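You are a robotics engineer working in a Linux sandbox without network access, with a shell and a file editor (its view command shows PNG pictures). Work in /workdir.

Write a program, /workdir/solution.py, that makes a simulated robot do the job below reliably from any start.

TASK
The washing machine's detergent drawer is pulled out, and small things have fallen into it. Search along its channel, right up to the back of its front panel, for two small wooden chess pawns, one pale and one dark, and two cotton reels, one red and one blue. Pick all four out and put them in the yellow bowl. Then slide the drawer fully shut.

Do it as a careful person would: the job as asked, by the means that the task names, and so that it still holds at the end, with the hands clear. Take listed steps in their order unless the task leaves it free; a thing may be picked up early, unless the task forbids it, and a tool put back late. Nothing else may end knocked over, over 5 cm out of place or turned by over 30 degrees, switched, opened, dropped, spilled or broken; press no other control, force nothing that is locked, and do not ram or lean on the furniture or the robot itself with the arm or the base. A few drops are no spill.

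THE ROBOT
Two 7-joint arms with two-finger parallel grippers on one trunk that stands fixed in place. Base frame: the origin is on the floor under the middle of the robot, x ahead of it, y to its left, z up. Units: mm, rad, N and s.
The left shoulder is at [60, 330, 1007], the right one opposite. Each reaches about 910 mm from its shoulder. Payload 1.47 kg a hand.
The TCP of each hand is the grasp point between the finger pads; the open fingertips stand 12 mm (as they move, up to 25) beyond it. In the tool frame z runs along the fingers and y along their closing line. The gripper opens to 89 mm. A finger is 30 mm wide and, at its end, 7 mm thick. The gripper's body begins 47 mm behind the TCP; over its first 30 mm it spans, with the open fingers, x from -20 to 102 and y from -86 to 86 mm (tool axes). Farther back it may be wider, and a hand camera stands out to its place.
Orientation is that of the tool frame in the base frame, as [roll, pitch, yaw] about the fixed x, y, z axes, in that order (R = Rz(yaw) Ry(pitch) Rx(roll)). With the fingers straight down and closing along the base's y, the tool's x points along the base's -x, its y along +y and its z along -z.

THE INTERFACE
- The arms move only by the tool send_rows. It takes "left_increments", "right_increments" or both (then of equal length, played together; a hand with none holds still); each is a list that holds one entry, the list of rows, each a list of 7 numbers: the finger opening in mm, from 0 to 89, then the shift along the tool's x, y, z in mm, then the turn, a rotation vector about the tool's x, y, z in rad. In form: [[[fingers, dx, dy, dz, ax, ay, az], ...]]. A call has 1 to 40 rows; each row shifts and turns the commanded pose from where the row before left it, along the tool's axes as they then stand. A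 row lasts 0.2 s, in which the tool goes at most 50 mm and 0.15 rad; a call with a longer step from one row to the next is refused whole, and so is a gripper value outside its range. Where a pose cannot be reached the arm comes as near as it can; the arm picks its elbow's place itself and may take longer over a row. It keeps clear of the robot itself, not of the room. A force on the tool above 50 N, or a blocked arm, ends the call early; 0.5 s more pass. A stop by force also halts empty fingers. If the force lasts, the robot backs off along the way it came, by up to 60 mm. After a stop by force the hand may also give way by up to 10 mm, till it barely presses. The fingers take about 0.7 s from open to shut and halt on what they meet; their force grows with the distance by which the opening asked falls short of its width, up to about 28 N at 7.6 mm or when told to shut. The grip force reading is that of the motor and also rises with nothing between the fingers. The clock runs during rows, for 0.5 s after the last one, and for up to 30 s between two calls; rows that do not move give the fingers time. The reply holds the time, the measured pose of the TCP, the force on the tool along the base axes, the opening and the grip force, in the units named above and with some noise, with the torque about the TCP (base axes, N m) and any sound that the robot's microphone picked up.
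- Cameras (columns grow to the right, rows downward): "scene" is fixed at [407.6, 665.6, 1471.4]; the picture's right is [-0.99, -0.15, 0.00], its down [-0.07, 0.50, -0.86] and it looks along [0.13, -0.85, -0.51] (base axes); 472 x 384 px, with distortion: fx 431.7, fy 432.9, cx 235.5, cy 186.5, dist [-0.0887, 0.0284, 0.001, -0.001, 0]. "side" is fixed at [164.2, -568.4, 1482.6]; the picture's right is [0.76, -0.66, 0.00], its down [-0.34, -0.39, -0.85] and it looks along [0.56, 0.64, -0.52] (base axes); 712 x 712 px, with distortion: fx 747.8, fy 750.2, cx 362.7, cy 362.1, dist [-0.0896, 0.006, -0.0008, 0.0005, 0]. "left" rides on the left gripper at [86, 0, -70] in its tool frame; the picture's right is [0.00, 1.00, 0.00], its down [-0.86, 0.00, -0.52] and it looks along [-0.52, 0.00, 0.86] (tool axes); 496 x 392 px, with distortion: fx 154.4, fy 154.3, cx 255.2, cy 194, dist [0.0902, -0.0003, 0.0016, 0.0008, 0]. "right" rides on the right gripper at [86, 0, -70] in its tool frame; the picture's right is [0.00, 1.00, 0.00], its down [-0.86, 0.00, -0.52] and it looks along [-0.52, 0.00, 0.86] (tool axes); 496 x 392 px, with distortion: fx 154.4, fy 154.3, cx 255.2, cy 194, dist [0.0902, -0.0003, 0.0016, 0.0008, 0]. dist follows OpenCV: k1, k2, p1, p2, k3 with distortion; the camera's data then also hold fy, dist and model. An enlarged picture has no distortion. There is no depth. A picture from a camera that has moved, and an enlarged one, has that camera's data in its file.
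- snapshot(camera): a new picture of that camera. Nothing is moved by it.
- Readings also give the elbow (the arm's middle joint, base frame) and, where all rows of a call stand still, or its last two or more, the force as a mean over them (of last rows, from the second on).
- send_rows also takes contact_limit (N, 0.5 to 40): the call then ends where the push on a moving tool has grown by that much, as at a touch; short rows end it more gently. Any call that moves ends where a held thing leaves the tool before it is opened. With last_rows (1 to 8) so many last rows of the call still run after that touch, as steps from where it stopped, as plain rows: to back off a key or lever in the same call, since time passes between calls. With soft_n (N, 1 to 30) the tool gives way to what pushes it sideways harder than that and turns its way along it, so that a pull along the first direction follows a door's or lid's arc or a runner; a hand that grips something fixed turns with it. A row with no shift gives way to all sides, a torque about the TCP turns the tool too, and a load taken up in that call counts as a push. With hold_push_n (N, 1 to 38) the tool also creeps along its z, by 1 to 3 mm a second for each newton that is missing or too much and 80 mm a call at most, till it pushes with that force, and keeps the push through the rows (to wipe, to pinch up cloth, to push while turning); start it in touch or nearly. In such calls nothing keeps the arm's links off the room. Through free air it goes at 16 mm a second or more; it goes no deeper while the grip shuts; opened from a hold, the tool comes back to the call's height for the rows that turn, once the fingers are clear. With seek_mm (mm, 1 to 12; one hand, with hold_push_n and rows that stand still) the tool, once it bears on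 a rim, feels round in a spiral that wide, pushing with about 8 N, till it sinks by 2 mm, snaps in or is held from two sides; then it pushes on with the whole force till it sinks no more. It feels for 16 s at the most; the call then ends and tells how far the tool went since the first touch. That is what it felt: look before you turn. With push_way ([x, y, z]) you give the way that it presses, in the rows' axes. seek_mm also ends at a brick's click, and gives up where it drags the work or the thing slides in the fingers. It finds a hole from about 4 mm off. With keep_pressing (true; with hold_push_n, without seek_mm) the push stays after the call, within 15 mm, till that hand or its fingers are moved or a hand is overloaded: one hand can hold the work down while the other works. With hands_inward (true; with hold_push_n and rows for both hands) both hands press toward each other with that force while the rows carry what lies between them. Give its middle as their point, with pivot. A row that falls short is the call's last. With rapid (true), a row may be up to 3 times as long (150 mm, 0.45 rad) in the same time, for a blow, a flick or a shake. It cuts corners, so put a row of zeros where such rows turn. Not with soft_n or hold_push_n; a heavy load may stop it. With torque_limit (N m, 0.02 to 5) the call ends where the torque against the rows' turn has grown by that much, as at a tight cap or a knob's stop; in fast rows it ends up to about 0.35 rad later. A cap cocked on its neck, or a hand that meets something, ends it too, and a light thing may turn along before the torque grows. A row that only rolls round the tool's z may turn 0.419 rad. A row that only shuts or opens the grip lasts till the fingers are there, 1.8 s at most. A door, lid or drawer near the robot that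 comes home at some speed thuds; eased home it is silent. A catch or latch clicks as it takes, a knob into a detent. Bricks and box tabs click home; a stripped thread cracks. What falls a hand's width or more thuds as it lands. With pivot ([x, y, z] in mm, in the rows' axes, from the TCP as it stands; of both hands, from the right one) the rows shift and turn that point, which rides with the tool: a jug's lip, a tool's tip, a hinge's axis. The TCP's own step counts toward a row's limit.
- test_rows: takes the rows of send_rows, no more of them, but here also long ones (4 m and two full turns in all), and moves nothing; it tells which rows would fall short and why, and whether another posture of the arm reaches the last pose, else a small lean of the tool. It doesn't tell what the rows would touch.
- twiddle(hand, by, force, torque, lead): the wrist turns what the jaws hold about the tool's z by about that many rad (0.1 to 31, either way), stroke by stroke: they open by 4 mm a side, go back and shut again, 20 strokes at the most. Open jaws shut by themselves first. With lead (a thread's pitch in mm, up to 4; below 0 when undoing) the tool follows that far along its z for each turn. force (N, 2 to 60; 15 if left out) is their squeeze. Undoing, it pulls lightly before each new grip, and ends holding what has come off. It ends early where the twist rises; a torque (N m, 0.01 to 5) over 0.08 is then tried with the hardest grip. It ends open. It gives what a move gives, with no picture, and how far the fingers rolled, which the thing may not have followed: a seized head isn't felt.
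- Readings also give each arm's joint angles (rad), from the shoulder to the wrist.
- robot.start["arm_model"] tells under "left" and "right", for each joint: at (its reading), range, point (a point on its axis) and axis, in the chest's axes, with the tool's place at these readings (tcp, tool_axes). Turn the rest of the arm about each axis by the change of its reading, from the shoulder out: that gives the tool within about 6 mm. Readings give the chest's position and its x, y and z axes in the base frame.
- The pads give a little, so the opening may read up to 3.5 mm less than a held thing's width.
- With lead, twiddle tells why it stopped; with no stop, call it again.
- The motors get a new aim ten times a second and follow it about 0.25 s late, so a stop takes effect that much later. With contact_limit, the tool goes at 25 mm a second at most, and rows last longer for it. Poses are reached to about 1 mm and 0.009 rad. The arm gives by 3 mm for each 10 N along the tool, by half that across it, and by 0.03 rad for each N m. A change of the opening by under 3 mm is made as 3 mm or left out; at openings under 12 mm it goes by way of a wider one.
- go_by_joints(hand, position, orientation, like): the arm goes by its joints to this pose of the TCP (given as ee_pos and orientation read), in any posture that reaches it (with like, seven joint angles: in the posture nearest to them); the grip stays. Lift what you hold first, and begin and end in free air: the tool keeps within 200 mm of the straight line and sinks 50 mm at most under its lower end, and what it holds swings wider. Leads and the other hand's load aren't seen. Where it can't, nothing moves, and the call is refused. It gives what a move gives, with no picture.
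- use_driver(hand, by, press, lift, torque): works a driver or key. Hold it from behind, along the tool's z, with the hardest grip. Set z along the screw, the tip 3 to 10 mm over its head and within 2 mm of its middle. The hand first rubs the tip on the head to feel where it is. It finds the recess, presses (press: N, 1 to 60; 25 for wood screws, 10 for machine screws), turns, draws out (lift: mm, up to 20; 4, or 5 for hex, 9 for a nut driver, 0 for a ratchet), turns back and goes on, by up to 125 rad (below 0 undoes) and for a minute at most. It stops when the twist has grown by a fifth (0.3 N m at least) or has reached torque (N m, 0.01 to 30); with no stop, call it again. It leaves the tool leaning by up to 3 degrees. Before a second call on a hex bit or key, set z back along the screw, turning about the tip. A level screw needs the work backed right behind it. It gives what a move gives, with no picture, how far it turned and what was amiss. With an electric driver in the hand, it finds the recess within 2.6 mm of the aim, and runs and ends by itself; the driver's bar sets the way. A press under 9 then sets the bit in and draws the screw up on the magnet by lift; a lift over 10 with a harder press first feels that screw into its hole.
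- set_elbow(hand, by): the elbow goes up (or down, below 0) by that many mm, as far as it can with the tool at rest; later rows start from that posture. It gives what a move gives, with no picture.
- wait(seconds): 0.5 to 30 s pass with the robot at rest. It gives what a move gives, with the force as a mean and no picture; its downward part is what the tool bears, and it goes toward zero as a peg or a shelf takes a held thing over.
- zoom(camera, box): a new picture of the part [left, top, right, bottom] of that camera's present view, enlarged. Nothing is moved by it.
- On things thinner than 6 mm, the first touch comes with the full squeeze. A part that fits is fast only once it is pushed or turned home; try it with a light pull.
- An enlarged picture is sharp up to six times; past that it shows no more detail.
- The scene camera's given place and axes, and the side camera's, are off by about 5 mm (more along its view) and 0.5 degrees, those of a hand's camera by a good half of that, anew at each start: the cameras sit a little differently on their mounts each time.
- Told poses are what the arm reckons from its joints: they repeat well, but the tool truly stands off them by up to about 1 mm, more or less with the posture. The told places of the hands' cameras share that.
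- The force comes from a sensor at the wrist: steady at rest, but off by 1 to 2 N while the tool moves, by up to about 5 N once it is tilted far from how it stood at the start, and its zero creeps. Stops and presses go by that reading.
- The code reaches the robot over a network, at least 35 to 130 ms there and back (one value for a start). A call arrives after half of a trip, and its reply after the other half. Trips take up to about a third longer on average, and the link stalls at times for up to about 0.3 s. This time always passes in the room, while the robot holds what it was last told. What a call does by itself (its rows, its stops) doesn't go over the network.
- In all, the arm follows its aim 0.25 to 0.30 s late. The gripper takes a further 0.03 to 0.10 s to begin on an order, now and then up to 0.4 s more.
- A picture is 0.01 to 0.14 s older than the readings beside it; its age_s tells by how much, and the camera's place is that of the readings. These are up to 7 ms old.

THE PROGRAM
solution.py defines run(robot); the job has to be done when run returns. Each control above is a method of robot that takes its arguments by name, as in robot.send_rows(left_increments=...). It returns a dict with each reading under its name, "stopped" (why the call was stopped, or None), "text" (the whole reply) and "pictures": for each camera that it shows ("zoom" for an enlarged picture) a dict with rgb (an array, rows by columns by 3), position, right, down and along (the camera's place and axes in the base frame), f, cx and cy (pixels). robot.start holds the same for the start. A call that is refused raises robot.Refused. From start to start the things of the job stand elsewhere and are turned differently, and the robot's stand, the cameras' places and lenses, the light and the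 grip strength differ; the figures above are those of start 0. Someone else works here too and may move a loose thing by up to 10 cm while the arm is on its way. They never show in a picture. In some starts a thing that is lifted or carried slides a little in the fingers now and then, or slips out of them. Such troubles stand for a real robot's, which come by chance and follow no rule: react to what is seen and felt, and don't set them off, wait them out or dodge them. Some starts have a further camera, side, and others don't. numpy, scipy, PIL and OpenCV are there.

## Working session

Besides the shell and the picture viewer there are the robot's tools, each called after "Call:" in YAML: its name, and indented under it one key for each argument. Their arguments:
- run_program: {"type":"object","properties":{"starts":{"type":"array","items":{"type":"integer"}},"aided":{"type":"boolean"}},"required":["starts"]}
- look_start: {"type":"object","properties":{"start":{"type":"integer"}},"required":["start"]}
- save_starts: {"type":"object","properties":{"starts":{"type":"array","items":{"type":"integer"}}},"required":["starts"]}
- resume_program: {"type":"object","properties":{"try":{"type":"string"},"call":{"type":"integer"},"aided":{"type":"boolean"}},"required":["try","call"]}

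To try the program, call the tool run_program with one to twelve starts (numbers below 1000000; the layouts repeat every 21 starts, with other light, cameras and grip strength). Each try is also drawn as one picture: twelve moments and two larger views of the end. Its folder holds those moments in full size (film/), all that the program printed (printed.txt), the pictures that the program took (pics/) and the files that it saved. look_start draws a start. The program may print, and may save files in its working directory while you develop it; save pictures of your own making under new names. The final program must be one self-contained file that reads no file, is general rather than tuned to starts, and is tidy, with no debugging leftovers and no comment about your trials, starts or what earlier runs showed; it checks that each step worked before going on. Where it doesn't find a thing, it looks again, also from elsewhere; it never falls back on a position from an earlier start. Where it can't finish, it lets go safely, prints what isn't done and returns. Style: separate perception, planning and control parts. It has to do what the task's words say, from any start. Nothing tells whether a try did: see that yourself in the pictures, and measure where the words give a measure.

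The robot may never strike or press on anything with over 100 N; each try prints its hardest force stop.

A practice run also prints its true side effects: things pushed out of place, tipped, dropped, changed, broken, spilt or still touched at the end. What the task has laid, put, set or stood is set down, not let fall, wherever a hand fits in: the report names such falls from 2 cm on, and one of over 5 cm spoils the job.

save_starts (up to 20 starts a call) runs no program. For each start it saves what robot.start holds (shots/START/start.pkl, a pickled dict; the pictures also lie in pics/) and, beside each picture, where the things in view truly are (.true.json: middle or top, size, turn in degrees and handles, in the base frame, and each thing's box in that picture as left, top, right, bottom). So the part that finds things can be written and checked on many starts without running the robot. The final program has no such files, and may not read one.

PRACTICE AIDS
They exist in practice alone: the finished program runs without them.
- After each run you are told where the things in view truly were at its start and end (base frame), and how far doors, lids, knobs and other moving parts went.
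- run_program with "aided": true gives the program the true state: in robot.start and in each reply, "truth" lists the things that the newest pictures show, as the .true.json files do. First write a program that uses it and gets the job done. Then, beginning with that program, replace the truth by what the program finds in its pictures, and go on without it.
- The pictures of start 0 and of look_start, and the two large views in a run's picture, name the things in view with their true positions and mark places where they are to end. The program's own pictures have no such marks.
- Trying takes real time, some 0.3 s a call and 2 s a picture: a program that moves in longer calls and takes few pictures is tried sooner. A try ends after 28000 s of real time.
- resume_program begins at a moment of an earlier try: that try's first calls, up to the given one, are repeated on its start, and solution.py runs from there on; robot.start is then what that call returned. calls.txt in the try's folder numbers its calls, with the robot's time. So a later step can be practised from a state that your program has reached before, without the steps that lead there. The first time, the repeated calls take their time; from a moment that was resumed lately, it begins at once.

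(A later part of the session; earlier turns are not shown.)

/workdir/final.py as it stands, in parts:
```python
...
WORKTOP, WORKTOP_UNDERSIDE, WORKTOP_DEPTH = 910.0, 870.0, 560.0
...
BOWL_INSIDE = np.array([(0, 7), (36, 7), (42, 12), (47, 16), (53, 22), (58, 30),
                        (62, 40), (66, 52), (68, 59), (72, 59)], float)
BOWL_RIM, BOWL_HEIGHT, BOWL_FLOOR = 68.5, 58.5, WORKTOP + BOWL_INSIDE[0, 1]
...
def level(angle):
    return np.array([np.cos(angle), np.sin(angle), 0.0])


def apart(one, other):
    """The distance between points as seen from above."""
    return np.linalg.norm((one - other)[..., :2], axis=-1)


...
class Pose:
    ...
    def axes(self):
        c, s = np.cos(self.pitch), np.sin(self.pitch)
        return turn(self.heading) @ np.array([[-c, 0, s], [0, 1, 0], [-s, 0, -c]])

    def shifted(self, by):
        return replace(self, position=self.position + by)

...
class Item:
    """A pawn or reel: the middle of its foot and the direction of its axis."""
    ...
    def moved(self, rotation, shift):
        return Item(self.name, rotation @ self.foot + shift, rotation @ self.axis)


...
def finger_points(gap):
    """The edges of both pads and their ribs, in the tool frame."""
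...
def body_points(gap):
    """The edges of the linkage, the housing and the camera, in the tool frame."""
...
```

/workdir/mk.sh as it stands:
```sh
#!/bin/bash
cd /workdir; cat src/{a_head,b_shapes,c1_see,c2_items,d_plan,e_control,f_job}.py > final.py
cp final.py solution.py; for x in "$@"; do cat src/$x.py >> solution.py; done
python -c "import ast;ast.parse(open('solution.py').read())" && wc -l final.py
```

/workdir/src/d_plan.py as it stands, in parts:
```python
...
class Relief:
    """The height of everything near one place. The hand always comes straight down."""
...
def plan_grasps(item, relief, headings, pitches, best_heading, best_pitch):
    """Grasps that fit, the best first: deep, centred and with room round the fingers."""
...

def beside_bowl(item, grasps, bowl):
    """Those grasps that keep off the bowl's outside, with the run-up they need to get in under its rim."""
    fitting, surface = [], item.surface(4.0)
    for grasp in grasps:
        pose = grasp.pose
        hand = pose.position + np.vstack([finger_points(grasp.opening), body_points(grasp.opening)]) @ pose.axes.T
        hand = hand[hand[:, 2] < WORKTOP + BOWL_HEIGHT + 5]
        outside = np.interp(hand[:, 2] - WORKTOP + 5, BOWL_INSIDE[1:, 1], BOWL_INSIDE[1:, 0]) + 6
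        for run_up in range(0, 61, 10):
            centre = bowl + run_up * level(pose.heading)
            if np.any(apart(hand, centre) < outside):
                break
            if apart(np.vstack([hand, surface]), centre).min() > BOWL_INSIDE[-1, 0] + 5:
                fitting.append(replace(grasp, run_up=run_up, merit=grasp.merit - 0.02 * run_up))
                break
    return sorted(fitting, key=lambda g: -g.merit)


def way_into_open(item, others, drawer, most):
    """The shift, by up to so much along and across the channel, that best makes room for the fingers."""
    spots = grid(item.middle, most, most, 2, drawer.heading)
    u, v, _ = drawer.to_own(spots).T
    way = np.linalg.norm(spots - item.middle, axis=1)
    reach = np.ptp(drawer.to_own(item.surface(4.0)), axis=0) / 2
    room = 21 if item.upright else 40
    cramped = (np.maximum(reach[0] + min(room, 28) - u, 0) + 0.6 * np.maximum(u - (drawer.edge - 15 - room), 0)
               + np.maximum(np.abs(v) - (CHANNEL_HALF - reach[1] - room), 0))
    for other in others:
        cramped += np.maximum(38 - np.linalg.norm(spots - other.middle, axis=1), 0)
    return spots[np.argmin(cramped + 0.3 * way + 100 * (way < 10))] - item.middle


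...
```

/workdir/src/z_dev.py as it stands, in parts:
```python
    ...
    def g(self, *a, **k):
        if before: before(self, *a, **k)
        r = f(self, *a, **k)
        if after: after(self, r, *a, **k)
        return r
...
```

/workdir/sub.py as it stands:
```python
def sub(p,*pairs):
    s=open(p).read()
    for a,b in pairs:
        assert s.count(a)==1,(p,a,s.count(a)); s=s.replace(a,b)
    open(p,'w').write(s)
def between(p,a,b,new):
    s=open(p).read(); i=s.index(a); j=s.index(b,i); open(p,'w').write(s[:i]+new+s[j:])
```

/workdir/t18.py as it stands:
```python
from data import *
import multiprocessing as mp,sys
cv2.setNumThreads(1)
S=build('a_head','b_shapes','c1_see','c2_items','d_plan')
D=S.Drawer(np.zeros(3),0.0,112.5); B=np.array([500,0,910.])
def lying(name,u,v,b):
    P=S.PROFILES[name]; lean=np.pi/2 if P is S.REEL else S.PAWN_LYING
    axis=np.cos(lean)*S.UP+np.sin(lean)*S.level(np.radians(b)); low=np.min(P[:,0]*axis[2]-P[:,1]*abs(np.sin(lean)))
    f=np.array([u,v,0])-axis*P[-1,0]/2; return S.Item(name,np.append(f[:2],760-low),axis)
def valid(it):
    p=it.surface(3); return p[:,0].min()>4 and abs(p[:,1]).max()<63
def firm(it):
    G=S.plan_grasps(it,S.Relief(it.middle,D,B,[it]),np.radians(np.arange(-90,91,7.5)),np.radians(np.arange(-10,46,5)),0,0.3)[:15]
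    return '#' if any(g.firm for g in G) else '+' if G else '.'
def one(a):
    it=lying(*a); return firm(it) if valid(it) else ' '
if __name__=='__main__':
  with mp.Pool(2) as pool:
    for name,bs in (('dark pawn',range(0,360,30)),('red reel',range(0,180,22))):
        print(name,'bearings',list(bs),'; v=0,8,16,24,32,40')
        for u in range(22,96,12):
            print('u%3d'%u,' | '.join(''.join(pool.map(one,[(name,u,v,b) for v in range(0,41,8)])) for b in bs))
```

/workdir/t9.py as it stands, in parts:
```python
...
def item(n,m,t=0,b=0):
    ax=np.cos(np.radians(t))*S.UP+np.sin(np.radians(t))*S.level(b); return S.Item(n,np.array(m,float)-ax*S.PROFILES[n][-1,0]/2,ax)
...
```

```bash
cd /workdir && for s in 11560 14 3152; do grep -B2 -A2 'PICK FAILED' runs/038_start$s/printed.txt | cut -c1-130; echo; done; sed -n '/INJECTED pale/,/WORKTOP 53/p' runs/038_start16/printed.txt | cut -c1-140
cat > e1.py <<'EOF'
from sub import *
between('src/d_plan.py','def beside_bowl','def way_into_open','''def beside_bowl(item, grasps, bowl):
    """Grasps drawn back so as to keep off the bowl's outside, with the run-up they need to get in under its rim."""
    fitting, surface = [], item.surface(4.0)
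    for grasp, back in product(grasps, (0, 3, 6, 9, 11)):
        pose = grasp.pose.shifted(-back * level(grasp.pose.heading))
        hand = pose.position + np.vstack([finger_points(grasp.opening), body_points(grasp.opening)]) @ pose.axes.T
        hand = hand[hand[:, 2] < WORKTOP + BOWL_HEIGHT + 5]
        outside = np.interp(hand[:, 2] - WORKTOP + 5, BOWL_INSIDE[1:, 1], BOWL_INSIDE[1:, 0]) + 4
        for run_up in range(0, 61, 10):
            centre = bowl + run_up * level(pose.heading)
            if back > grasp.bite - 2.5 or np.any(apart(hand, centre) < outside):
                break
            if apart(np.vstack([hand, surface]), centre).min() > BOWL_INSIDE[-1, 0] + 5:
                fitting.append(replace(grasp, pose=pose, run_up=run_up, merit=grasp.merit - 0.02 * run_up - 0.5 * back))
                break
    return sorted(fitting, key=lambda g: -g.merit)


''')
EOF
python e1.py
cat > t21.py <<'EOF'
from t18 import *
import time
B=np.array([430,0,910.])
def one(a):
    name,r,b,ang=a
    p=B+r*S.level(np.radians(180+ang))
    it=S.Item(name,p,S.UP) if b is None else lying(name,p[0],p[1],b+ang).moved(np.eye(3),150*S.UP)
    s=it.surface(3)
    if np.any(S.apart(s,B)<np.interp(s[:,2]-910+3,S.BOWL_INSIDE[1:,1],S.BOWL_INSIDE[1:,0])+2): return '    '
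    G=S.plan_grasps(it,S.Relief(it.middle,D,None,[it]),np.arange(-1.2,2.3,0.15),np.arange(0.2,1.0,0.12),0,0.3)
    F=S.beside_bowl(it,G,B)
    return '%4d'%len(F)
if __name__=='__main__':
  with mp.Pool(2) as pool:
    for ang in (0,60,120,180,-60,-120):
      print('ang',ang,' | '.join(''.join(pool.map(one,[(n,r,b,ang) for r in (66,76,84,96)])) for n,b in (('dark pawn',None),('dark pawn',0),('dark pawn',90),('dark pawn',180),('red reel',None),('red reel',0),('red reel',90))))
EOF
time python t21.py
```

```text
[232]   unwind [0.5, 0.2, 0.0, 1.4, -0.0, 1.5, -1.3] -> [1.1, 0.2, -0.6, 1.4, 0.1, 1.6, -1.4] 
[237] channel 39 112.3 blue[75,30,784]t0 dark[17,36,780]t0
[256] PICK FAILED blue reel h38 p15 c3.0 w30.0 b9.0 r0.0 36.8
[260] channel 41 112.3 blue[52,-36,784]t0 dark[17,35,780]t0
[277] pick dark pawn h-7 p0 c2.0 w18.0 b7.5 r0.0 17.6

[171]   unwind [0.2, 0.3, 1.0, 1.4, -0.2, 1.6, -1.5] -> [1.1, 0.2, -0.2, 1.4, 0.0, 1.5, -1.7] 
[176] channel 34 112.3 pale[18,-46,780]t0 red[74,-30,784]t0 dark[30,41,780]t0
[195] PICK FAILED red reel h-38 p15 c3.0 w30.0 b9.0 r0.0 36.7
[199] channel 36 112.3 pale[18,-46,780]t0 red[139,-10,784]t0 dark[30,41,780]t0
[220] pick dark pawn h-45 p-5 c2.0 w18.0 b6.5 r0.0 17.3

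[224]   unwind [-0.3, 0.2, 1.1, 1.5, -0.2, 1.5, -1.8] -> [0.9, 0.1, -0.2, 1.5, 0.0, 1.5, -2.0] 
[229] channel 36 112.8 blue[75,30,784]t0 red[75,-30,784]t0
[249] PICK FAILED blue reel h38 p15 c3.0 w30.0 b10.5 r0.0 36.8
[254] channel 38 112.8 blue[136,13,784]t0 red[75,-30,784]t0
[272] pick red reel h-38 p15 c3.0 w30.0 b9.0 r0.0 29.5

[64] INJECTED pale pawn
The pale pawn has slipped out of the fingers.
[77] channel 13 112.7 red[74,-30,784]t0 blue[74,30,784]t0 dark[31,25,780]t0
[91] bowl 17 [534, -121, 910]  
[125]   unwind [-1.0, 0.7, 2.1, 1.8, -0.6, 1.7, -1.4] -> [0.9, -0.2, -0.3, 1.9, -0.1, 1.5, -1.9] 
[138] WORKTOP 29 pale[261,21,930]t0
[152] PICK FAILED pale pawn h24 p7 c4.0 w18.0 b12.0 r0 27.9
[158]   unwind [2.2, -0.8, -1.0, 1.8, -0.7, 1.8, -1.4] -> [0.9, -0.2, -0.3, 1.9, -0.1, 1.5, -1.9] 
[167] channel 33 112.7 red[74,-30,784]t0 blue[74,30,784]t0 dark[31,25,780]t0
[186] pick dark pawn h0 p5 c4.0 w18.0 b12.0 r0.0 16.7
[194]   STOP stopped in row 16 (left hand): the held thing left the tool; the commanded pose is now the measured one 0.0
The dark pawn has slipped out of the fingers.
[204] channel 37 112.7 red[74,-30,784]t0 blue[74,30,784]t0
[218] bowl 41 [534, -122, 910]  
[252]   unwind [-1.0, 0.7, 2.1, 1.8, -0.6, 1.7, -1.4] -> [0.9, -0.2, -0.3, 1.9, -0.1, 1.5, -1.9] 
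[264] WORKTOP 53 dark[366,-115,920]t101b305
ang 0       30 158 612 |   50  76  80  96 |    0  14  57  66 |            2  44 |          124 596 |               70 |       34  36  36
ang 60       31 177 629 |   50  78  82  98 |    0  14  57  66 |            2  38 |          129 595 |               84 |       28  33  33
ang 120       30 134 405 |   38  52  56  68 |    0  14  57  76 |            2  30 |          119 410 |               84 |       28  33  33
ang 180        0   0  60 |    0   0   0   0 |    0   0   0  10 |            0   0 |            0  15 |                0 |        0   0   0
ang -60       25 133 392 |   36  52  56  68 |    0  14  57  76 |            2  32 |          116 405 |               84 |       28  33  33
ang -120        0   0  58 |    0   0   0   0 |    0   0   0  10 |            0   0 |            0  13 |                0 |        0   0   0
real	0m13.640s
user	0m20.185s
sys	0m1.080s
```

```bash
cd /workdir && grep -E 'pick|set|bowl|slip' runs/038_start15/printed.txt | cut -c1-150; ./mk.sh; awk 'length>120' final.py; grep -n -i -E 'start [0-9]|trial|earlier|debug|TODO' final.py; python - <<'EOF'
import ast,re
s=open('/workdir/final.py').read(); t=ast.parse(s)
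names=set()
for n in ast.walk(t):
    if isinstance(n,(ast.FunctionDef,ast.ClassDef)): names.add(n.name)
    elif isinstance(n,ast.Name) and isinstance(n.ctx,ast.Store): names.add(n.id)
    elif isinstance(n,ast.alias): names.add((n.asname or n.name))
    elif isinstance(n,ast.Attribute) and isinstance(n.ctx,ast.Store): names.add(n.attr)
    elif isinstance(n,ast.arg): names.add(n.arg)
print([n for n in names if len(re.findall(r'\b'+re.escape(n)+r'\b',s))<2])
EOF
```

```text
[64] pick dark pawn h0 p15 c4.0 w18.0 b10.8 r0.0 16.8
The dark pawn has slipped out of the fingers.
[101] bowl 17 [569, 31, 910]  
[163] pick dark pawn h25 p6 c4.0 w26.0 b9.5 r0 25.5
[177]   set [592, 12, 938] low 2.3 p0.60 h-0.27 25.3 [-0.1  0.6  0.7]
[186] bowl 32 [569, 32, 910] dark[593,11,927]t101b336 
[221] pick pale pawn h0 p0 c4.0 w18.0 b11.7 r0.0 16.8
[238]   set [556, 5, 954] low 12.8 p0.60 h0.19 16.8 [0.1 0.3 0.3]
[246] bowl 37 [570, 31, 910] dark[595,13,927]t101b334 pale[546,34,927]t101b193 
[273] pick red reel h-38 p15 c3.0 w30.0 b10.5 r0.0 29.7
[290]   set [580, 54, 945] low -0.3 p0.71 h0.19 29.7 [-0.3  0.9  0.9]
[299] bowl 42 [570, 31, 910] dark[594,13,929]t93b332 pale[546,34,927]t101b194 red[588,47,944]t13 
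[329] pick blue reel h38 p15 c3.0 w30.0 b9.0 r0.0 29.7
The blue reel has slipped out of the fingers.
[369] bowl 52 [570, 31, 910] dark[594,13,930]t91b332 pale[546,34,927]t101b193 red[586,47,945]t13 
[437] pick blue reel h-7 p17 c4.0 w48.0 b9.2 r10 48.1
[454]   set [549, 27, 955] low 22.4 p0.60 h0.19 48.1 [-0.5  0.7  1.4]
[463] bowl 67 [570, 32, 910] dark[593,13,930]t91b338 pale[547,38,927]t101b200 red[588,47,944]t13 blue[550,24,944]t56b103 
Done: both pawns and both reels are in the bowl, and the drawer is shut.
1496 final.py
[]
```

```bash
cd /workdir && cmp final.py solution.py && cp solution.py final_v039.py
```

```text
(no output)
```

Call:
run_program:
  starts: [21012,31513,42014,52515,63016,73517,84018,94519,105020,115506,126008,136500]

```text
start 21012: the program ran to its end; ended at 272 s after 142 calls; force stops 0; side effects: none; picture: runs/039_start21012/film.png
truly, at the start (base frame, mm): chess pawn middle [307.0, 82.0, 780.0], turned -106.0 degrees; cereal bowl middle [584.0, 2.0, 940.0], turned 60.0 degrees; chess pawn middle [318.0, 134.0, 780.0], turned -93.0 degrees; cotton reel middle [358.0, 77.0, 784.0], turned -93.0 degrees; cotton reel middle [361.0, 137.0, 784.0], turned -93.0 degrees; detergent drawer middle [316.0, 111.0, 780.0], slid to 130.0 (shut 0.0, open 130.0)
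truly, at the end (base frame, mm): chess pawn middle [567.0, -15.0, 939.0], turned -112.0 degrees; cereal bowl middle [584.0, 2.0, 940.0], turned 60.0 degrees; chess pawn middle [591.0, -22.0, 937.0], turned -127.0 degrees; cotton reel middle [568.0, 19.0, 941.0], turned -74.0 degrees; cotton reel middle [596.0, 7.0, 941.0], turned -80.0 degrees; detergent drawer middle [446.0, 104.0, 780.0], slid to -0.0 (shut 0.0, open 130.0); washing machine delay button middle [385.0, -83.0, 752.0], slid to -0.0 (shut 0.0, open 2.0); washing machine speed button middle [381.0, -148.0, 752.0], slid to -0.0 (shut 0.0, open 2.0); laundry capsule middle [419.0, -511.0, 944.0], turned -93.0 degrees; fabric softener bottle middle [558.0, -498.0, 1045.0], turned -103.0 degrees; laundry capsule middle [419.0, -511.0, 924.0], turned -93.0 degrees; laundry capsule middle [416.0, -561.0, 944.0], turned -93.0 degrees; laundry capsule tub middle [441.0, -537.0, 952.0], turned -93.0 degrees; laundry capsule middle [465.0, -513.0, 924.0], turned -93.0 degrees; cookery book middle [620.0, -512.0, 1035.0], turned -93.0 degrees; laundry capsule middle [462.0, -563.0, 924.0], turned -93.0 degrees
truly, parts that move: detergent drawer slides from 0 (shut) to 130 (open) mm: 130 at the start, -0 to 130 on the way, -0 at the end; washing machine delay button slides from 0 (shut) to 2 (open) mm: -0 at the start, -0 to -0 on the way, -0 at the end; washing machine speed button slides from 0 (shut) to 2 (open) mm: -0 at the start, -0 to -0 on the way, -0 at the end; washing machine start button slides from 0 (shut) to 2 (open) mm: -0 at the start, -0 to -0 on the way, -0 at the end; washer door turns from 0 (shut) to 125 (open) degrees: 0 at the start, 0 to 0 on the way, 0 at the end; washing machine programme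 dial turns from 0 (shut) to 315 (open) degrees: 0 at the start, 0 to 0 on the way, 0 at the end
Done: both pawns and both reels are in the bowl, and the drawer is shut.

start 31513: the program ran to its end; ended at 268 s after 140 calls; force stops 0; side effects: none; picture: runs/039_start31513/film.png
truly, at the start (base frame, mm): chess pawn middle [333.0, -70.0, 780.0], turned -86.0 degrees; cereal bowl middle [618.0, -175.0, 940.0], turned -124.0 degrees; chess pawn middle [341.0, -1.0, 780.0], turned 13.0 degrees; cotton reel middle [376.0, -72.0, 784.0], turned -86.0 degrees; cotton reel middle [388.0, -17.0, 784.0], turned -68.0 degrees; detergent drawer middle [330.0, -43.0, 780.0], slid to 130.0 (shut 0.0, open 130.0)
truly, at the end (base frame, mm): chess pawn middle [622.0, -194.0, 937.0], turned -144.0 degrees; cereal bowl middle [617.0, -175.0, 940.0], turned -124.0 degrees; chess pawn middle [593.0, -189.0, 939.0], turned 79.0 degrees; cotton reel middle [590.0, -164.0, 948.0], turned -65.0 degrees; cotton reel middle [618.0, -156.0, 941.0], turned -85.0 degrees; detergent drawer middle [460.0, -34.0, 780.0], slid to -0.0 (shut 0.0, open 130.0); washing machine delay button middle [422.0, -227.0, 752.0], slid to -0.0 (shut 0.0, open 2.0); washing machine speed button middle [427.0, -292.0, 752.0], slid to -0.0 (shut 0.0, open 2.0); washing machine start button middle [431.0, -357.0, 752.0], slid to -0.0 (shut 0.0, open 2.0)
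truly, parts that move: detergent drawer slides from 0 (shut) to 130 (open) mm: 130 at the start, -0 to 130 on the way, -0 at the end; washing machine delay button slides from 0 (shut) to 2 (open) mm: -0 at the start, -0 to -0 on the way, -0 at the end; washing machine speed button slides from 0 (shut) to 2 (open) mm: -0 at the start, -0 to -0 on the way, -0 at the end; washing machine start button slides from 0 (shut) to 2 (open) mm: -0 at the start, -0 to -0 on the way, -0 at the end; washing machine programme dial turns from 0 (shut) to 315 (open) degrees: 0 at the start, 0 to 0 on the way, 0 at the end; washer door turns from 0 (shut) to 125 (open) degrees: 0 at the start, 0 to 0 on the way, 0 at the end
Done: both pawns and both reels are in the bowl, and the drawer is shut.

start 42014: the program ran to its end; ended at 305 s after 154 calls; force stops 0; side effects: none; picture: runs/039_start42014/film.png
truly, at the start (base frame, mm): chess pawn middle [281.0, 17.0, 780.0], turned 72.0 degrees; cereal bowl middle [615.0, -105.0, 940.0], turned 15.0 degrees; chess pawn middle [294.0, 104.0, 780.0], turned 59.0 degrees; cotton reel middle [337.0, 32.0, 784.0], turned -91.0 degrees; cotton reel middle [338.0, 92.0, 784.0], turned -91.0 degrees; detergent drawer middle [294.0, 65.0, 780.0], slid to 130.0 (shut 0.0, open 130.0); washing machine delay button middle [370.0, -127.0, 752.0], slid to -0.0 (shut 0.0, open 2.0)
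truly, at the end (base frame, mm): chess pawn middle [608.0, -129.0, 940.0], turned 43.0 degrees; cereal bowl middle [614.0, -105.0, 940.0], turned 15.0 degrees; chess pawn middle [631.0, -123.0, 937.0], turned 144.0 degrees; cotton reel middle [595.0, -93.0, 941.0], turned -48.0 degrees; cotton reel middle [623.0, -83.0, 941.0], turned -173.0 degrees; detergent drawer middle [424.0, 62.0, 780.0], slid to -0.0 (shut 0.0, open 130.0); washing machine delay button middle [370.0, -127.0, 752.0], slid to -0.0 (shut 0.0, open 2.0); washing machine speed button middle [369.0, -192.0, 752.0], slid to -0.0 (shut 0.0, open 2.0); washing machine start button middle [367.0, -257.0, 752.0], slid to -0.0 (shut 0.0, open 2.0)
truly, parts that move: detergent drawer slides from 0 (shut) to 130 (open) mm: 130 at the start, -0 to 130 on the way, -0 at the end; washing machine delay button slides from 0 (shut) to 2 (open) mm: -0 at the start, -0 to -0 on the way, -0 at the end; washing machine speed button slides from 0 (shut) to 2 (open) mm: -0 at the start, -0 to -0 on the way, -0 at the end; washing machine start button slides from 0 (shut) to 2 (open) mm: -0 at the start, -0 to -0 on the way, -0 at the end; washing machine programme dial turns from 0 (shut) to 315 (open) degrees: 0 at the start, 0 to 0 on the way, 0 at the end; washer door turns from 0 (shut) to 125 (open) degrees: 0 at the start, 0 to 0 on the way, 0 at the end
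Done: both pawns and both reels are in the bowl, and the drawer is shut.

start 52515: the program ran to its end; ended at 304 s after 189 calls; force stops 0; side effects: none; picture: runs/039_start52515/film.png
truly, at the start (base frame, mm): chess pawn middle [328.0, 139.0, 780.0], turned 161.0 degrees; cereal bowl middle [875.0, 200.0, 940.0], turned -49.0 degrees; chess pawn middle [337.0, 191.0, 780.0], turned -90.0 degrees; cotton reel middle [380.0, 136.0, 784.0], turned -90.0 degrees; cotton reel middle [380.0, 196.0, 784.0], turned -90.0 degrees; detergent drawer middle [335.0, 168.0, 780.0], slid to 130.0 (shut 0.0, open 130.0); washing machine delay button middle [417.0, -21.0, 752.0], slid to -0.0 (shut 0.0, open 2.0); washing machine speed button middle [417.0, -86.0, 752.0], slid to -0.0 (shut 0.0, open 2.0); washing machine start button middle [417.0, -151.0, 752.0], slid to -0.0 (shut 0.0, open 2.0)
truly, at the end (base frame, mm): chess pawn middle [879.0, 187.0, 937.0], turned 171.0 degrees; cereal bowl middle [874.0, 201.0, 940.0], turned -48.0 degrees; chess pawn middle [899.0, 189.0, 941.0], turned -83.0 degrees; cotton reel middle [888.0, 217.0, 941.0], turned -62.0 degrees; cotton reel middle [856.0, 203.0, 941.0], turned -132.0 degrees; detergent drawer middle [465.0, 169.0, 780.0], slid to -0.0 (shut 0.0, open 130.0); washing machine delay button middle [417.0, -21.0, 752.0], slid to -0.0 (shut 0.0, open 2.0); washing machine speed button middle [417.0, -86.0, 752.0], slid to -0.0 (shut 0.0, open 2.0); laundry capsule middle [477.0, -446.0, 944.0], turned -90.0 degrees; laundry capsule middle [477.0, -496.0, 944.0], turned -90.0 degrees; laundry capsule middle [477.0, -446.0, 924.0], turned -90.0 degrees; laundry capsule tub middle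 [500.0, -471.0, 952.0], turned -90.0 degrees; fabric softener bottle middle [615.0, -425.0, 1045.0], turned -100.0 degrees; washing machine start button middle [417.0, -151.0, 752.0], slid to -0.0 (shut 0.0, open 2.0); laundry capsule middle [523.0, -446.0, 924.0], turned -90.0 degrees; laundry capsule middle [523.0, -496.0, 924.0], turned -90.0 degrees
truly, parts that move: detergent drawer slides from 0 (shut) to 130 (open) mm: 130 at the start, -0 to 130 on the way, -0 at the end; washing machine delay button slides from 0 (shut) to 2 (open) mm: -0 at the start, -0 to -0 on the way, -0 at the end; washing machine speed button slides from 0 (shut) to 2 (open) mm: -0 at the start, -0 to -0 on the way, -0 at the end; washing machine start button slides from 0 (shut) to 2 (open) mm: -0 at the start, -0 to -0 on the way, -0 at the end; washer door turns from 0 (shut) to 125 (open) degrees: 0 at the start, 0 to 0 on the way, 0 at the end; kitchen tap lever turns from 0 (shut) to 28 (open) degrees: -0 at the start, -0 to -0 on the way, -0 at the end; tap spout turns from 0 (shut) to 85 (open) degrees: 0 at the start, 0 to 0 on the way, 0 at the end; washing machine programme dial turns from 0 (shut) to 315 (open) degrees: 0 at the start, 0 to 0 on the way, 0 at the end
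Done: both pawns and both reels are in the bowl, and the drawer is shut.

start 63016: the program ran to its end; ended at 325 s after 233 calls; force stops 0; side effects: none; picture: runs/039_start63016/film.png
truly, at the start (base frame, mm): chess pawn middle [345.0, 116.0, 780.0], turned -84.0 degrees; cereal bowl middle [856.0, 76.0, 940.0], turned -173.0 degrees; chess pawn middle [339.0, 166.0, 780.0], turned -84.0 degrees; cotton reel middle [388.0, 116.0, 784.0], turned -84.0 degrees; cotton reel middle [381.0, 175.0, 784.0], turned -84.0 degrees; detergent drawer middle [341.0, 143.0, 780.0], slid to 130.0 (shut 0.0, open 130.0)
truly, at the end (base frame, mm): chess pawn middle [871.0, 53.0, 941.0], turned -115.0 degrees; cereal bowl middle [856.0, 75.0, 940.0], turned -172.0 degrees; chess pawn middle [847.0, 55.0, 937.0], turned -52.0 degrees; cotton reel middle [847.0, 94.0, 932.0], turned -65.0 degrees; cotton reel middle [873.0, 76.0, 942.0], turned 177.0 degrees; detergent drawer middle [470.0, 157.0, 780.0], slid to -0.0 (shut 0.0, open 130.0); washing machine delay button middle [441.0, -37.0, 752.0], slid to -0.0 (shut 0.0, open 2.0); washing machine speed button middle [448.0, -102.0, 752.0], slid to -0.0 (shut 0.0, open 2.0); washing machine start button middle [455.0, -167.0, 752.0], slid to -0.0 (shut 0.0, open 2.0); laundry capsule middle [546.0, -453.0, 944.0], turned -84.0 degrees; laundry capsule middle [551.0, -503.0, 944.0], turned -84.0 degrees; laundry capsule middle [546.0, -453.0, 924.0], turned -84.0 degrees
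truly, parts that move: detergent drawer slides from 0 (shut) to 130 (open) mm: 130 at the start, -0 to 130 on the way, -0 at the end; washing machine delay button slides from 0 (shut) to 2 (open) mm: -0 at the start, -0 to -0 on the way, -0 at the end; washing machine speed button slides from 0 (shut) to 2 (open) mm: -0 at the start, -0 to -0 on the way, -0 at the end; washing machine start button slides from 0 (shut) to 2 (open) mm: -0 at the start, -0 to -0 on the way, -0 at the end; washer door turns from 0 (shut) to 125 (open) degrees: 0 at the start, 0 to 0 on the way, 0 at the end; washing machine programme dial turns from 0 (shut) to 315 (open) degrees: 0 at the start, 0 to 0 on the way, 0 at the end; kitchen tap lever turns from 0 (shut) to 28 (open) degrees: -0 at the start, -0 to -0 on the way, -0 at the end; kitchen window handle turns from 0 (shut) to 90 (open) degrees: 0 at the start, 0 to 0 on the way, 0 at the end
Done: both pawns and both reels are in the bowl, and the drawer is shut.

start 73517: the program ran to its end; ended at 324 s after 196 calls; force stops 0; side effects: none; picture: runs/039_start73517/film.png
truly, at the start (base frame, mm): chess pawn middle [258.0, -26.0, 780.0], turned -87.0 degrees; cereal bowl middle [780.0, 58.0, 940.0], turned -145.0 degrees; chess pawn middle [255.0, 24.0, 780.0], turned -87.0 degrees; cotton reel middle [301.0, -28.0, 784.0], turned -87.0 degrees; cotton reel middle [297.0, 32.0, 784.0], turned -87.0 degrees; detergent drawer middle [255.0, 1.0, 780.0], slid to 130.0 (shut 0.0, open 130.0)
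truly, at the end (base frame, mm): chess pawn middle [798.0, 39.0, 940.0], turned -117.0 degrees; cereal bowl middle [780.0, 58.0, 940.0], turned -145.0 degrees; chess pawn middle [773.0, 36.0, 937.0], turned -93.0 degrees; cotton reel middle [796.0, 75.0, 941.0], turned -84.0 degrees; cotton reel middle [766.0, 73.0, 941.0], turned -128.0 degrees; detergent drawer middle [385.0, 9.0, 780.0], slid to -0.0 (shut 0.0, open 130.0); washing machine delay button middle [346.0, -184.0, 752.0], slid to -0.0 (shut 0.0, open 2.0); washing machine speed button middle [350.0, -249.0, 752.0], slid to -0.0 (shut 0.0, open 2.0); washing machine start button middle [354.0, -314.0, 752.0], slid to -0.0 (shut 0.0, open 2.0); fabric softener bottle middle [566.0, -577.0, 1045.0], turned -97.0 degrees; laundry capsule middle [429.0, -605.0, 944.0], turned -87.0 degrees; laundry capsule middle [429.0, -605.0, 924.0], turned -87.0 degrees
truly, parts that move: detergent drawer slides from 0 (shut) to 130 (open) mm: 130 at the start, -0 to 130 on the way, -0 at the end; washing machine delay button slides from 0 (shut) to 2 (open) mm: -0 at the start, -0 to -0 on the way, -0 at the end; washing machine speed button slides from 0 (shut) to 2 (open) mm: -0 at the start, -0 to -0 on the way, -0 at the end; washing machine start button slides from 0 (shut) to 2 (open) mm: -0 at the start, -0 to -0 on the way, -0 at the end; washer door turns from 0 (shut) to 125 (open) degrees: 0 at the start, 0 to 0 on the way, 0 at the end; washing machine programme dial turns from 0 (shut) to 315 (open) degrees: 0 at the start, 0 to 0 on the way, 0 at the end; kitchen tap lever turns from 0 (shut) to 28 (open) degrees: -0 at the start, -0 to -0 on the way, -0 at the end; tap spout turns from 0 (shut) to 85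 (open) degrees: 0 at the start, 0 to 0 on the way, 0 at the end
Done: both pawns and both reels are in the bowl, and the drawer is shut.

start 84018: the program ran to its end; ended at 296 s after 179 calls; force stops 0; side effects: none; picture: runs/039_start84018/film.png
truly, at the start (base frame, mm): chess pawn middle [395.0, -50.0, 780.0], turned -92.0 degrees; cereal bowl middle [702.0, -82.0, 940.0], turned -126.0 degrees; chess pawn middle [396.0, 0.0, 780.0], turned -92.0 degrees; cotton reel middle [445.0, -72.0, 784.0], turned 142.0 degrees; cotton reel middle [440.0, 4.0, 784.0], turned -92.0 degrees; detergent drawer middle [395.0, -23.0, 780.0], slid to 130.0 (shut 0.0, open 130.0)
truly, at the end (base frame, mm): chess pawn middle [688.0, -102.0, 939.0], turned -87.0 degrees; cereal bowl middle [702.0, -83.0, 940.0], turned -126.0 degrees; chess pawn middle [719.0, -102.0, 937.0], turned -121.0 degrees; cotton reel middle [686.0, -65.0, 944.0], turned 157.0 degrees; cotton reel middle [722.0, -71.0, 941.0], turned -152.0 degrees; detergent drawer middle [525.0, -26.0, 780.0], slid to -0.0 (shut 0.0, open 130.0); washing machine delay button middle [469.0, -215.0, 752.0], slid to -0.0 (shut 0.0, open 2.0); washing machine speed button middle [468.0, -280.0, 752.0], slid to -0.0 (shut 0.0, open 2.0); washing machine start button middle [466.0, -345.0, 752.0], slid to -0.0 (shut 0.0, open 2.0)
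truly, parts that move: detergent drawer slides from 0 (shut) to 130 (open) mm: 130 at the start, -0 to 130 on the way, -0 at the end; washing machine delay button slides from 0 (shut) to 2 (open) mm: -0 at the start, -0 to -0 on the way, -0 at the end; washing machine speed button slides from 0 (shut) to 2 (open) mm: -0 at the start, -0 to -0 on the way, -0 at the end; washing machine start button slides from 0 (shut) to 2 (open) mm: -0 at the start, -0 to -0 on the way, -0 at the end; washing machine programme dial turns from 0 (shut) to 315 (open) degrees: 0 at the start, 0 to 0 on the way, 0 at the end; washer door turns from 0 (shut) to 125 (open) degrees: 0 at the start, 0 to 0 on the way, 0 at the end; kitchen tap lever turns from 0 (shut) to 28 (open) degrees: -0 at the start, -0 to -0 on the way, -0 at the end
Done: both pawns and both reels are in the bowl, and the drawer is shut.

start 94519: the program ran to its end; ended at 413 s after 203 calls; force stops 0; side effects: none; picture: runs/039_start94519/film.png
truly, at the start (base frame, mm): chess pawn middle [291.0, -13.0, 780.0], turned -86.0 degrees; cereal bowl middle [642.0, -129.0, 940.0], turned -57.0 degrees; chess pawn middle [275.0, 57.0, 780.0], turned 56.0 degrees; cotton reel middle [335.0, -15.0, 784.0], turned -86.0 degrees; cotton reel middle [330.0, 45.0, 784.0], turned -86.0 degrees; detergent drawer middle [288.0, 14.0, 780.0], slid to 130.0 (shut 0.0, open 130.0)
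truly, at the end (base frame, mm): chess pawn middle [653.0, -151.0, 937.0], turned -143.0 degrees; cereal bowl middle [642.0, -129.0, 940.0], turned -57.0 degrees; chess pawn middle [626.0, -148.0, 937.0], turned 44.0 degrees; cotton reel middle [654.0, -109.0, 941.0], turned 180.0 degrees; cotton reel middle [622.0, -120.0, 943.0], turned -95.0 degrees; detergent drawer middle [418.0, 24.0, 780.0], slid to -0.0 (shut 0.0, open 130.0); washing machine delay button middle [383.0, -169.0, 752.0], slid to -0.0 (shut 0.0, open 2.0); washing machine speed button middle [388.0, -234.0, 752.0], slid to -0.0 (shut 0.0, open 2.0); washing machine start button middle [393.0, -299.0, 752.0], slid to -0.0 (shut 0.0, open 2.0)
truly, parts that move: detergent drawer slides from 0 (shut) to 130 (open) mm: 130 at the start, -0 to 130 on the way, -0 at the end; washing machine delay button slides from 0 (shut) to 2 (open) mm: -0 at the start, -0 to -0 on the way, -0 at the end; washing machine speed button slides from 0 (shut) to 2 (open) mm: -0 at the start, -0 to -0 on the way, -0 at the end; washing machine start button slides from 0 (shut) to 2 (open) mm: -0 at the start, -0 to -0 on the way, -0 at the end; washing machine programme dial turns from 0 (shut) to 315 (open) degrees: 0 at the start, 0 to 0 on the way, 0 at the end; washer door turns from 0 (shut) to 125 (open) degrees: 0 at the start, 0 to 0 on the way, 0 at the end
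Done: both pawns and both reels are in the bowl, and the drawer is shut.

start 105020: the program ran to its end; ended at 304 s after 195 calls; force stops 0; side effects: none; picture: runs/039_start105020/film.png
truly, at the start (base frame, mm): chess pawn middle [423.0, -69.0, 780.0], turned -126.0 degrees; cereal bowl middle [768.0, -18.0, 940.0], turned 83.0 degrees; chess pawn middle [433.0, -16.0, 780.0], turned -87.0 degrees; cotton reel middle [479.0, -69.0, 784.0], turned -87.0 degrees; cotton reel middle [476.0, -9.0, 784.0], turned -87.0 degrees; detergent drawer middle [433.0, -39.0, 780.0], slid to 130.0 (shut 0.0, open 130.0)
truly, at the end (base frame, mm): chess pawn middle [756.0, -42.0, 940.0], turned -124.0 degrees; cereal bowl middle [768.0, -17.0, 940.0], turned 82.0 degrees; chess pawn middle [784.0, -37.0, 937.0], turned -64.0 degrees; cotton reel middle [786.0, -4.0, 941.0], turned -37.0 degrees; cotton reel middle [753.0, -2.0, 941.0], turned -95.0 degrees; detergent drawer middle [563.0, -31.0, 780.0], slid to -0.0 (shut 0.0, open 130.0); washing machine delay button middle [524.0, -224.0, 752.0], slid to -0.0 (shut 0.0, open 2.0); washing machine speed button middle [528.0, -289.0, 752.0], slid to -0.0 (shut 0.0, open 2.0); washing machine start button middle [532.0, -354.0, 752.0], slid to -0.0 (shut 0.0, open 2.0)
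truly, parts that move: detergent drawer slides from 0 (shut) to 130 (open) mm: 130 at the start, -0 to 130 on the way, -0 at the end; washing machine delay button slides from 0 (shut) to 2 (open) mm: -0 at the start, -0 to -0 on the way, -0 at the end; washing machine speed button slides from 0 (shut) to 2 (open) mm: -0 at the start, -0 to -0 on the way, -0 at the end; washing machine start button slides from 0 (shut) to 2 (open) mm: -0 at the start, -0 to -0 on the way, -0 at the end; washing machine programme dial turns from 0 (shut) to 315 (open) degrees: 0 at the start, 0 to 0 on the way, 0 at the end; washer door turns from 0 (shut) to 125 (open) degrees: 0 at the start, 0 to 0 on the way, 0 at the end; kitchen tap lever turns from 0 (shut) to 28 (open) degrees: -0 at the start, -0 to -0 on the way, -0 at the end
Done: both pawns and both reels are in the bowl, and the drawer is shut.

start 115506: the program ran to its end; ended at 278 s after 183 calls; force stops 0; side effects: none; picture: runs/039_start115506/film.png
truly, at the start (base frame, mm): chess pawn middle [326.0, -36.0, 780.0], turned -93.0 degrees; cereal bowl middle [791.0, -77.0, 940.0], turned 178.0 degrees; chess pawn middle [329.0, 14.0, 780.0], turned -93.0 degrees; cotton reel middle [369.0, -43.0, 784.0], turned -93.0 degrees; cotton reel middle [372.0, 17.0, 784.0], turned -93.0 degrees; detergent drawer middle [327.0, -8.0, 780.0], slid to 130.0 (shut 0.0, open 130.0)
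truly, at the end (base frame, mm): chess pawn middle [807.0, -96.0, 937.0], turned -60.0 degrees; cereal bowl middle [791.0, -77.0, 940.0], turned 178.0 degrees; chess pawn middle [775.0, -96.0, 937.0], turned -117.0 degrees; cotton reel middle [781.0, -61.0, 941.0], turned -81.0 degrees; cotton reel middle [813.0, -68.0, 941.0], turned -161.0 degrees; detergent drawer middle [456.0, -16.0, 780.0], slid to -0.0 (shut 0.0, open 130.0); washing machine delay button middle [396.0, -203.0, 752.0], slid to -0.0 (shut 0.0, open 2.0); washing machine speed button middle [393.0, -268.0, 752.0], slid to -0.0 (shut 0.0, open 2.0); washing machine start button middle [389.0, -333.0, 752.0], slid to -0.0 (shut 0.0, open 2.0)
truly, parts that move: detergent drawer slides from 0 (shut) to 130 (open) mm: 130 at the start, -0 to 130 on the way, -0 at the end; washing machine delay button slides from 0 (shut) to 2 (open) mm: -0 at the start, -0 to -0 on the way, -0 at the end; washing machine speed button slides from 0 (shut) to 2 (open) mm: -0 at the start, -0 to -0 on the way, -0 at the end; washing machine start button slides from 0 (shut) to 2 (open) mm: -0 at the start, -0 to -0 on the way, -0 at the end; washing machine programme dial turns from 0 (shut) to 315 (open) degrees: 0 at the start, 0 to 0 on the way, 0 at the end; washer door turns from 0 (shut) to 125 (open) degrees: 0 at the start, 0 to 0 on the way, 0 at the end; kitchen tap lever turns from 0 (shut) to 28 (open) degrees: -0 at the start, -0 to -0 on the way, -0 at the end
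Done: both pawns and both reels are in the bowl, and the drawer is shut.

start 126008: the program ran to its end; ended at 333 s after 223 calls; force stops 0; side effects: none; picture: runs/039_start126008/film.png
truly, at the start (base frame, mm): chess pawn middle [410.0, -41.0, 780.0], turned 26.0 degrees; cereal bowl middle [829.0, 23.0, 940.0], turned -167.0 degrees; chess pawn middle [420.0, 52.0, 780.0], turned 163.0 degrees; cotton reel middle [468.0, -28.0, 784.0], turned -94.0 degrees; cotton reel middle [472.0, 32.0, 784.0], turned -94.0 degrees; detergent drawer middle [426.0, 7.0, 780.0], slid to 130.0 (shut 0.0, open 130.0)
truly, at the end (base frame, mm): chess pawn middle [836.0, -3.0, 940.0], turned 27.0 degrees; cereal bowl middle [824.0, 22.0, 940.0], turned -164.0 degrees; chess pawn middle [810.0, 2.0, 937.0], turned 179.0 degrees; cotton reel middle [819.0, 41.0, 941.0], turned -29.0 degrees; cotton reel middle [847.0, 29.0, 941.0], turned -148.0 degrees; detergent drawer middle [556.0, -1.0, 780.0], slid to -0.0 (shut 0.0, open 130.0); washing machine delay button middle [493.0, -188.0, 752.0], slid to -0.0 (shut 0.0, open 2.0); washing machine speed button middle [489.0, -252.0, 752.0], slid to -0.0 (shut 0.0, open 2.0); washing machine start button middle [485.0, -317.0, 752.0], slid to -0.0 (shut 0.0, open 2.0)
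truly, parts that move: detergent drawer slides from 0 (shut) to 130 (open) mm: 130 at the start, -0 to 130 on the way, -0 at the end; washing machine delay button slides from 0 (shut) to 2 (open) mm: -0 at the start, -0 to -0 on the way, -0 at the end; washing machine speed button slides from 0 (shut) to 2 (open) mm: -0 at the start, -0 to -0 on the way, -0 at the end; washing machine start button slides from 0 (shut) to 2 (open) mm: -0 at the start, -0 to -0 on the way, -0 at the end; washer door turns from 0 (shut) to 125 (open) degrees: 0 at the start, 0 to 0 on the way, 0 at the end; kitchen tap lever turns from 0 (shut) to 28 (open) degrees: -0 at the start, -0 to -0 on the way, -0 at the end; tap spout turns from 0 (shut) to 85 (open) degrees: 0 at the start, 0 to 0 on the way, 0 at the end; washing machine programme dial turns from 0 (shut) to 315 (open) degrees: 0 at the start, 0 to 0 on the way, 0 at the end
Done: both pawns and both reels are in the bowl, and the drawer is shut.

start 136500: the program ran to its end; ended at 282 s after 188 calls; force stops 0; side effects: none; picture: runs/039_start136500/film.png
truly, at the start (base frame, mm): chess pawn middle [443.0, -27.0, 780.0], turned -121.0 degrees; cereal bowl middle [791.0, 4.0, 940.0], turned -159.0 degrees; chess pawn middle [454.0, 22.0, 780.0], turned -178.0 degrees; cotton reel middle [498.0, -34.0, 784.0], turned -96.0 degrees; cotton reel middle [505.0, 26.0, 784.0], turned -96.0 degrees; detergent drawer middle [458.0, 3.0, 780.0], slid to 130.0 (shut 0.0, open 130.0)
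truly, at the end (base frame, mm): chess pawn middle [784.0, -14.0, 937.0], turned -119.0 degrees; cereal bowl middle [791.0, 3.0, 940.0], turned -159.0 degrees; chess pawn middle [808.0, -19.0, 941.0], turned 166.0 degrees; cotton reel middle [813.0, 11.0, 941.0], turned -71.0 degrees; cotton reel middle [780.0, 18.0, 941.0], turned -158.0 degrees; detergent drawer middle [587.0, -11.0, 780.0], slid to -0.0 (shut 0.0, open 130.0); washing machine delay button middle [517.0, -195.0, 752.0], slid to -0.0 (shut 0.0, open 2.0); washing machine speed button middle [510.0, -260.0, 752.0], slid to -0.0 (shut 0.0, open 2.0); washing machine start button middle [503.0, -324.0, 752.0], slid to -0.0 (shut 0.0, open 2.0)
truly, parts that move: detergent drawer slides from 0 (shut) to 130 (open) mm: 130 at the start, -0 to 130 on the way, -0 at the end; washing machine delay button slides from 0 (shut) to 2 (open) mm: -0 at the start, -0 to -0 on the way, -0 at the end; washing machine speed button slides from 0 (shut) to 2 (open) mm: -0 at the start, -0 to -0 on the way, -0 at the end; washing machine start button slides from 0 (shut) to 2 (open) mm: -0 at the start, -0 to -0 on the way, -0 at the end; washer door turns from 0 (shut) to 125 (open) degrees: 0 at the start, 0 to 0 on the way, 0 at the end; kitchen tap lever turns from 0 (shut) to 28 (open) degrees: -0 at the start, -0 to -0 on the way, -0 at the end; tap spout turns from 0 (shut) to 85 (open) degrees: 0 at the start, 0 to 0 on the way, 0 at the end; washing machine programme dial turns from 0 (shut) to 315 (open) degrees: 0 at the start, 0 to 0 on the way, 0 at the end
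Done: both pawns and both reels are in the bowl, and the drawer is shut.
```

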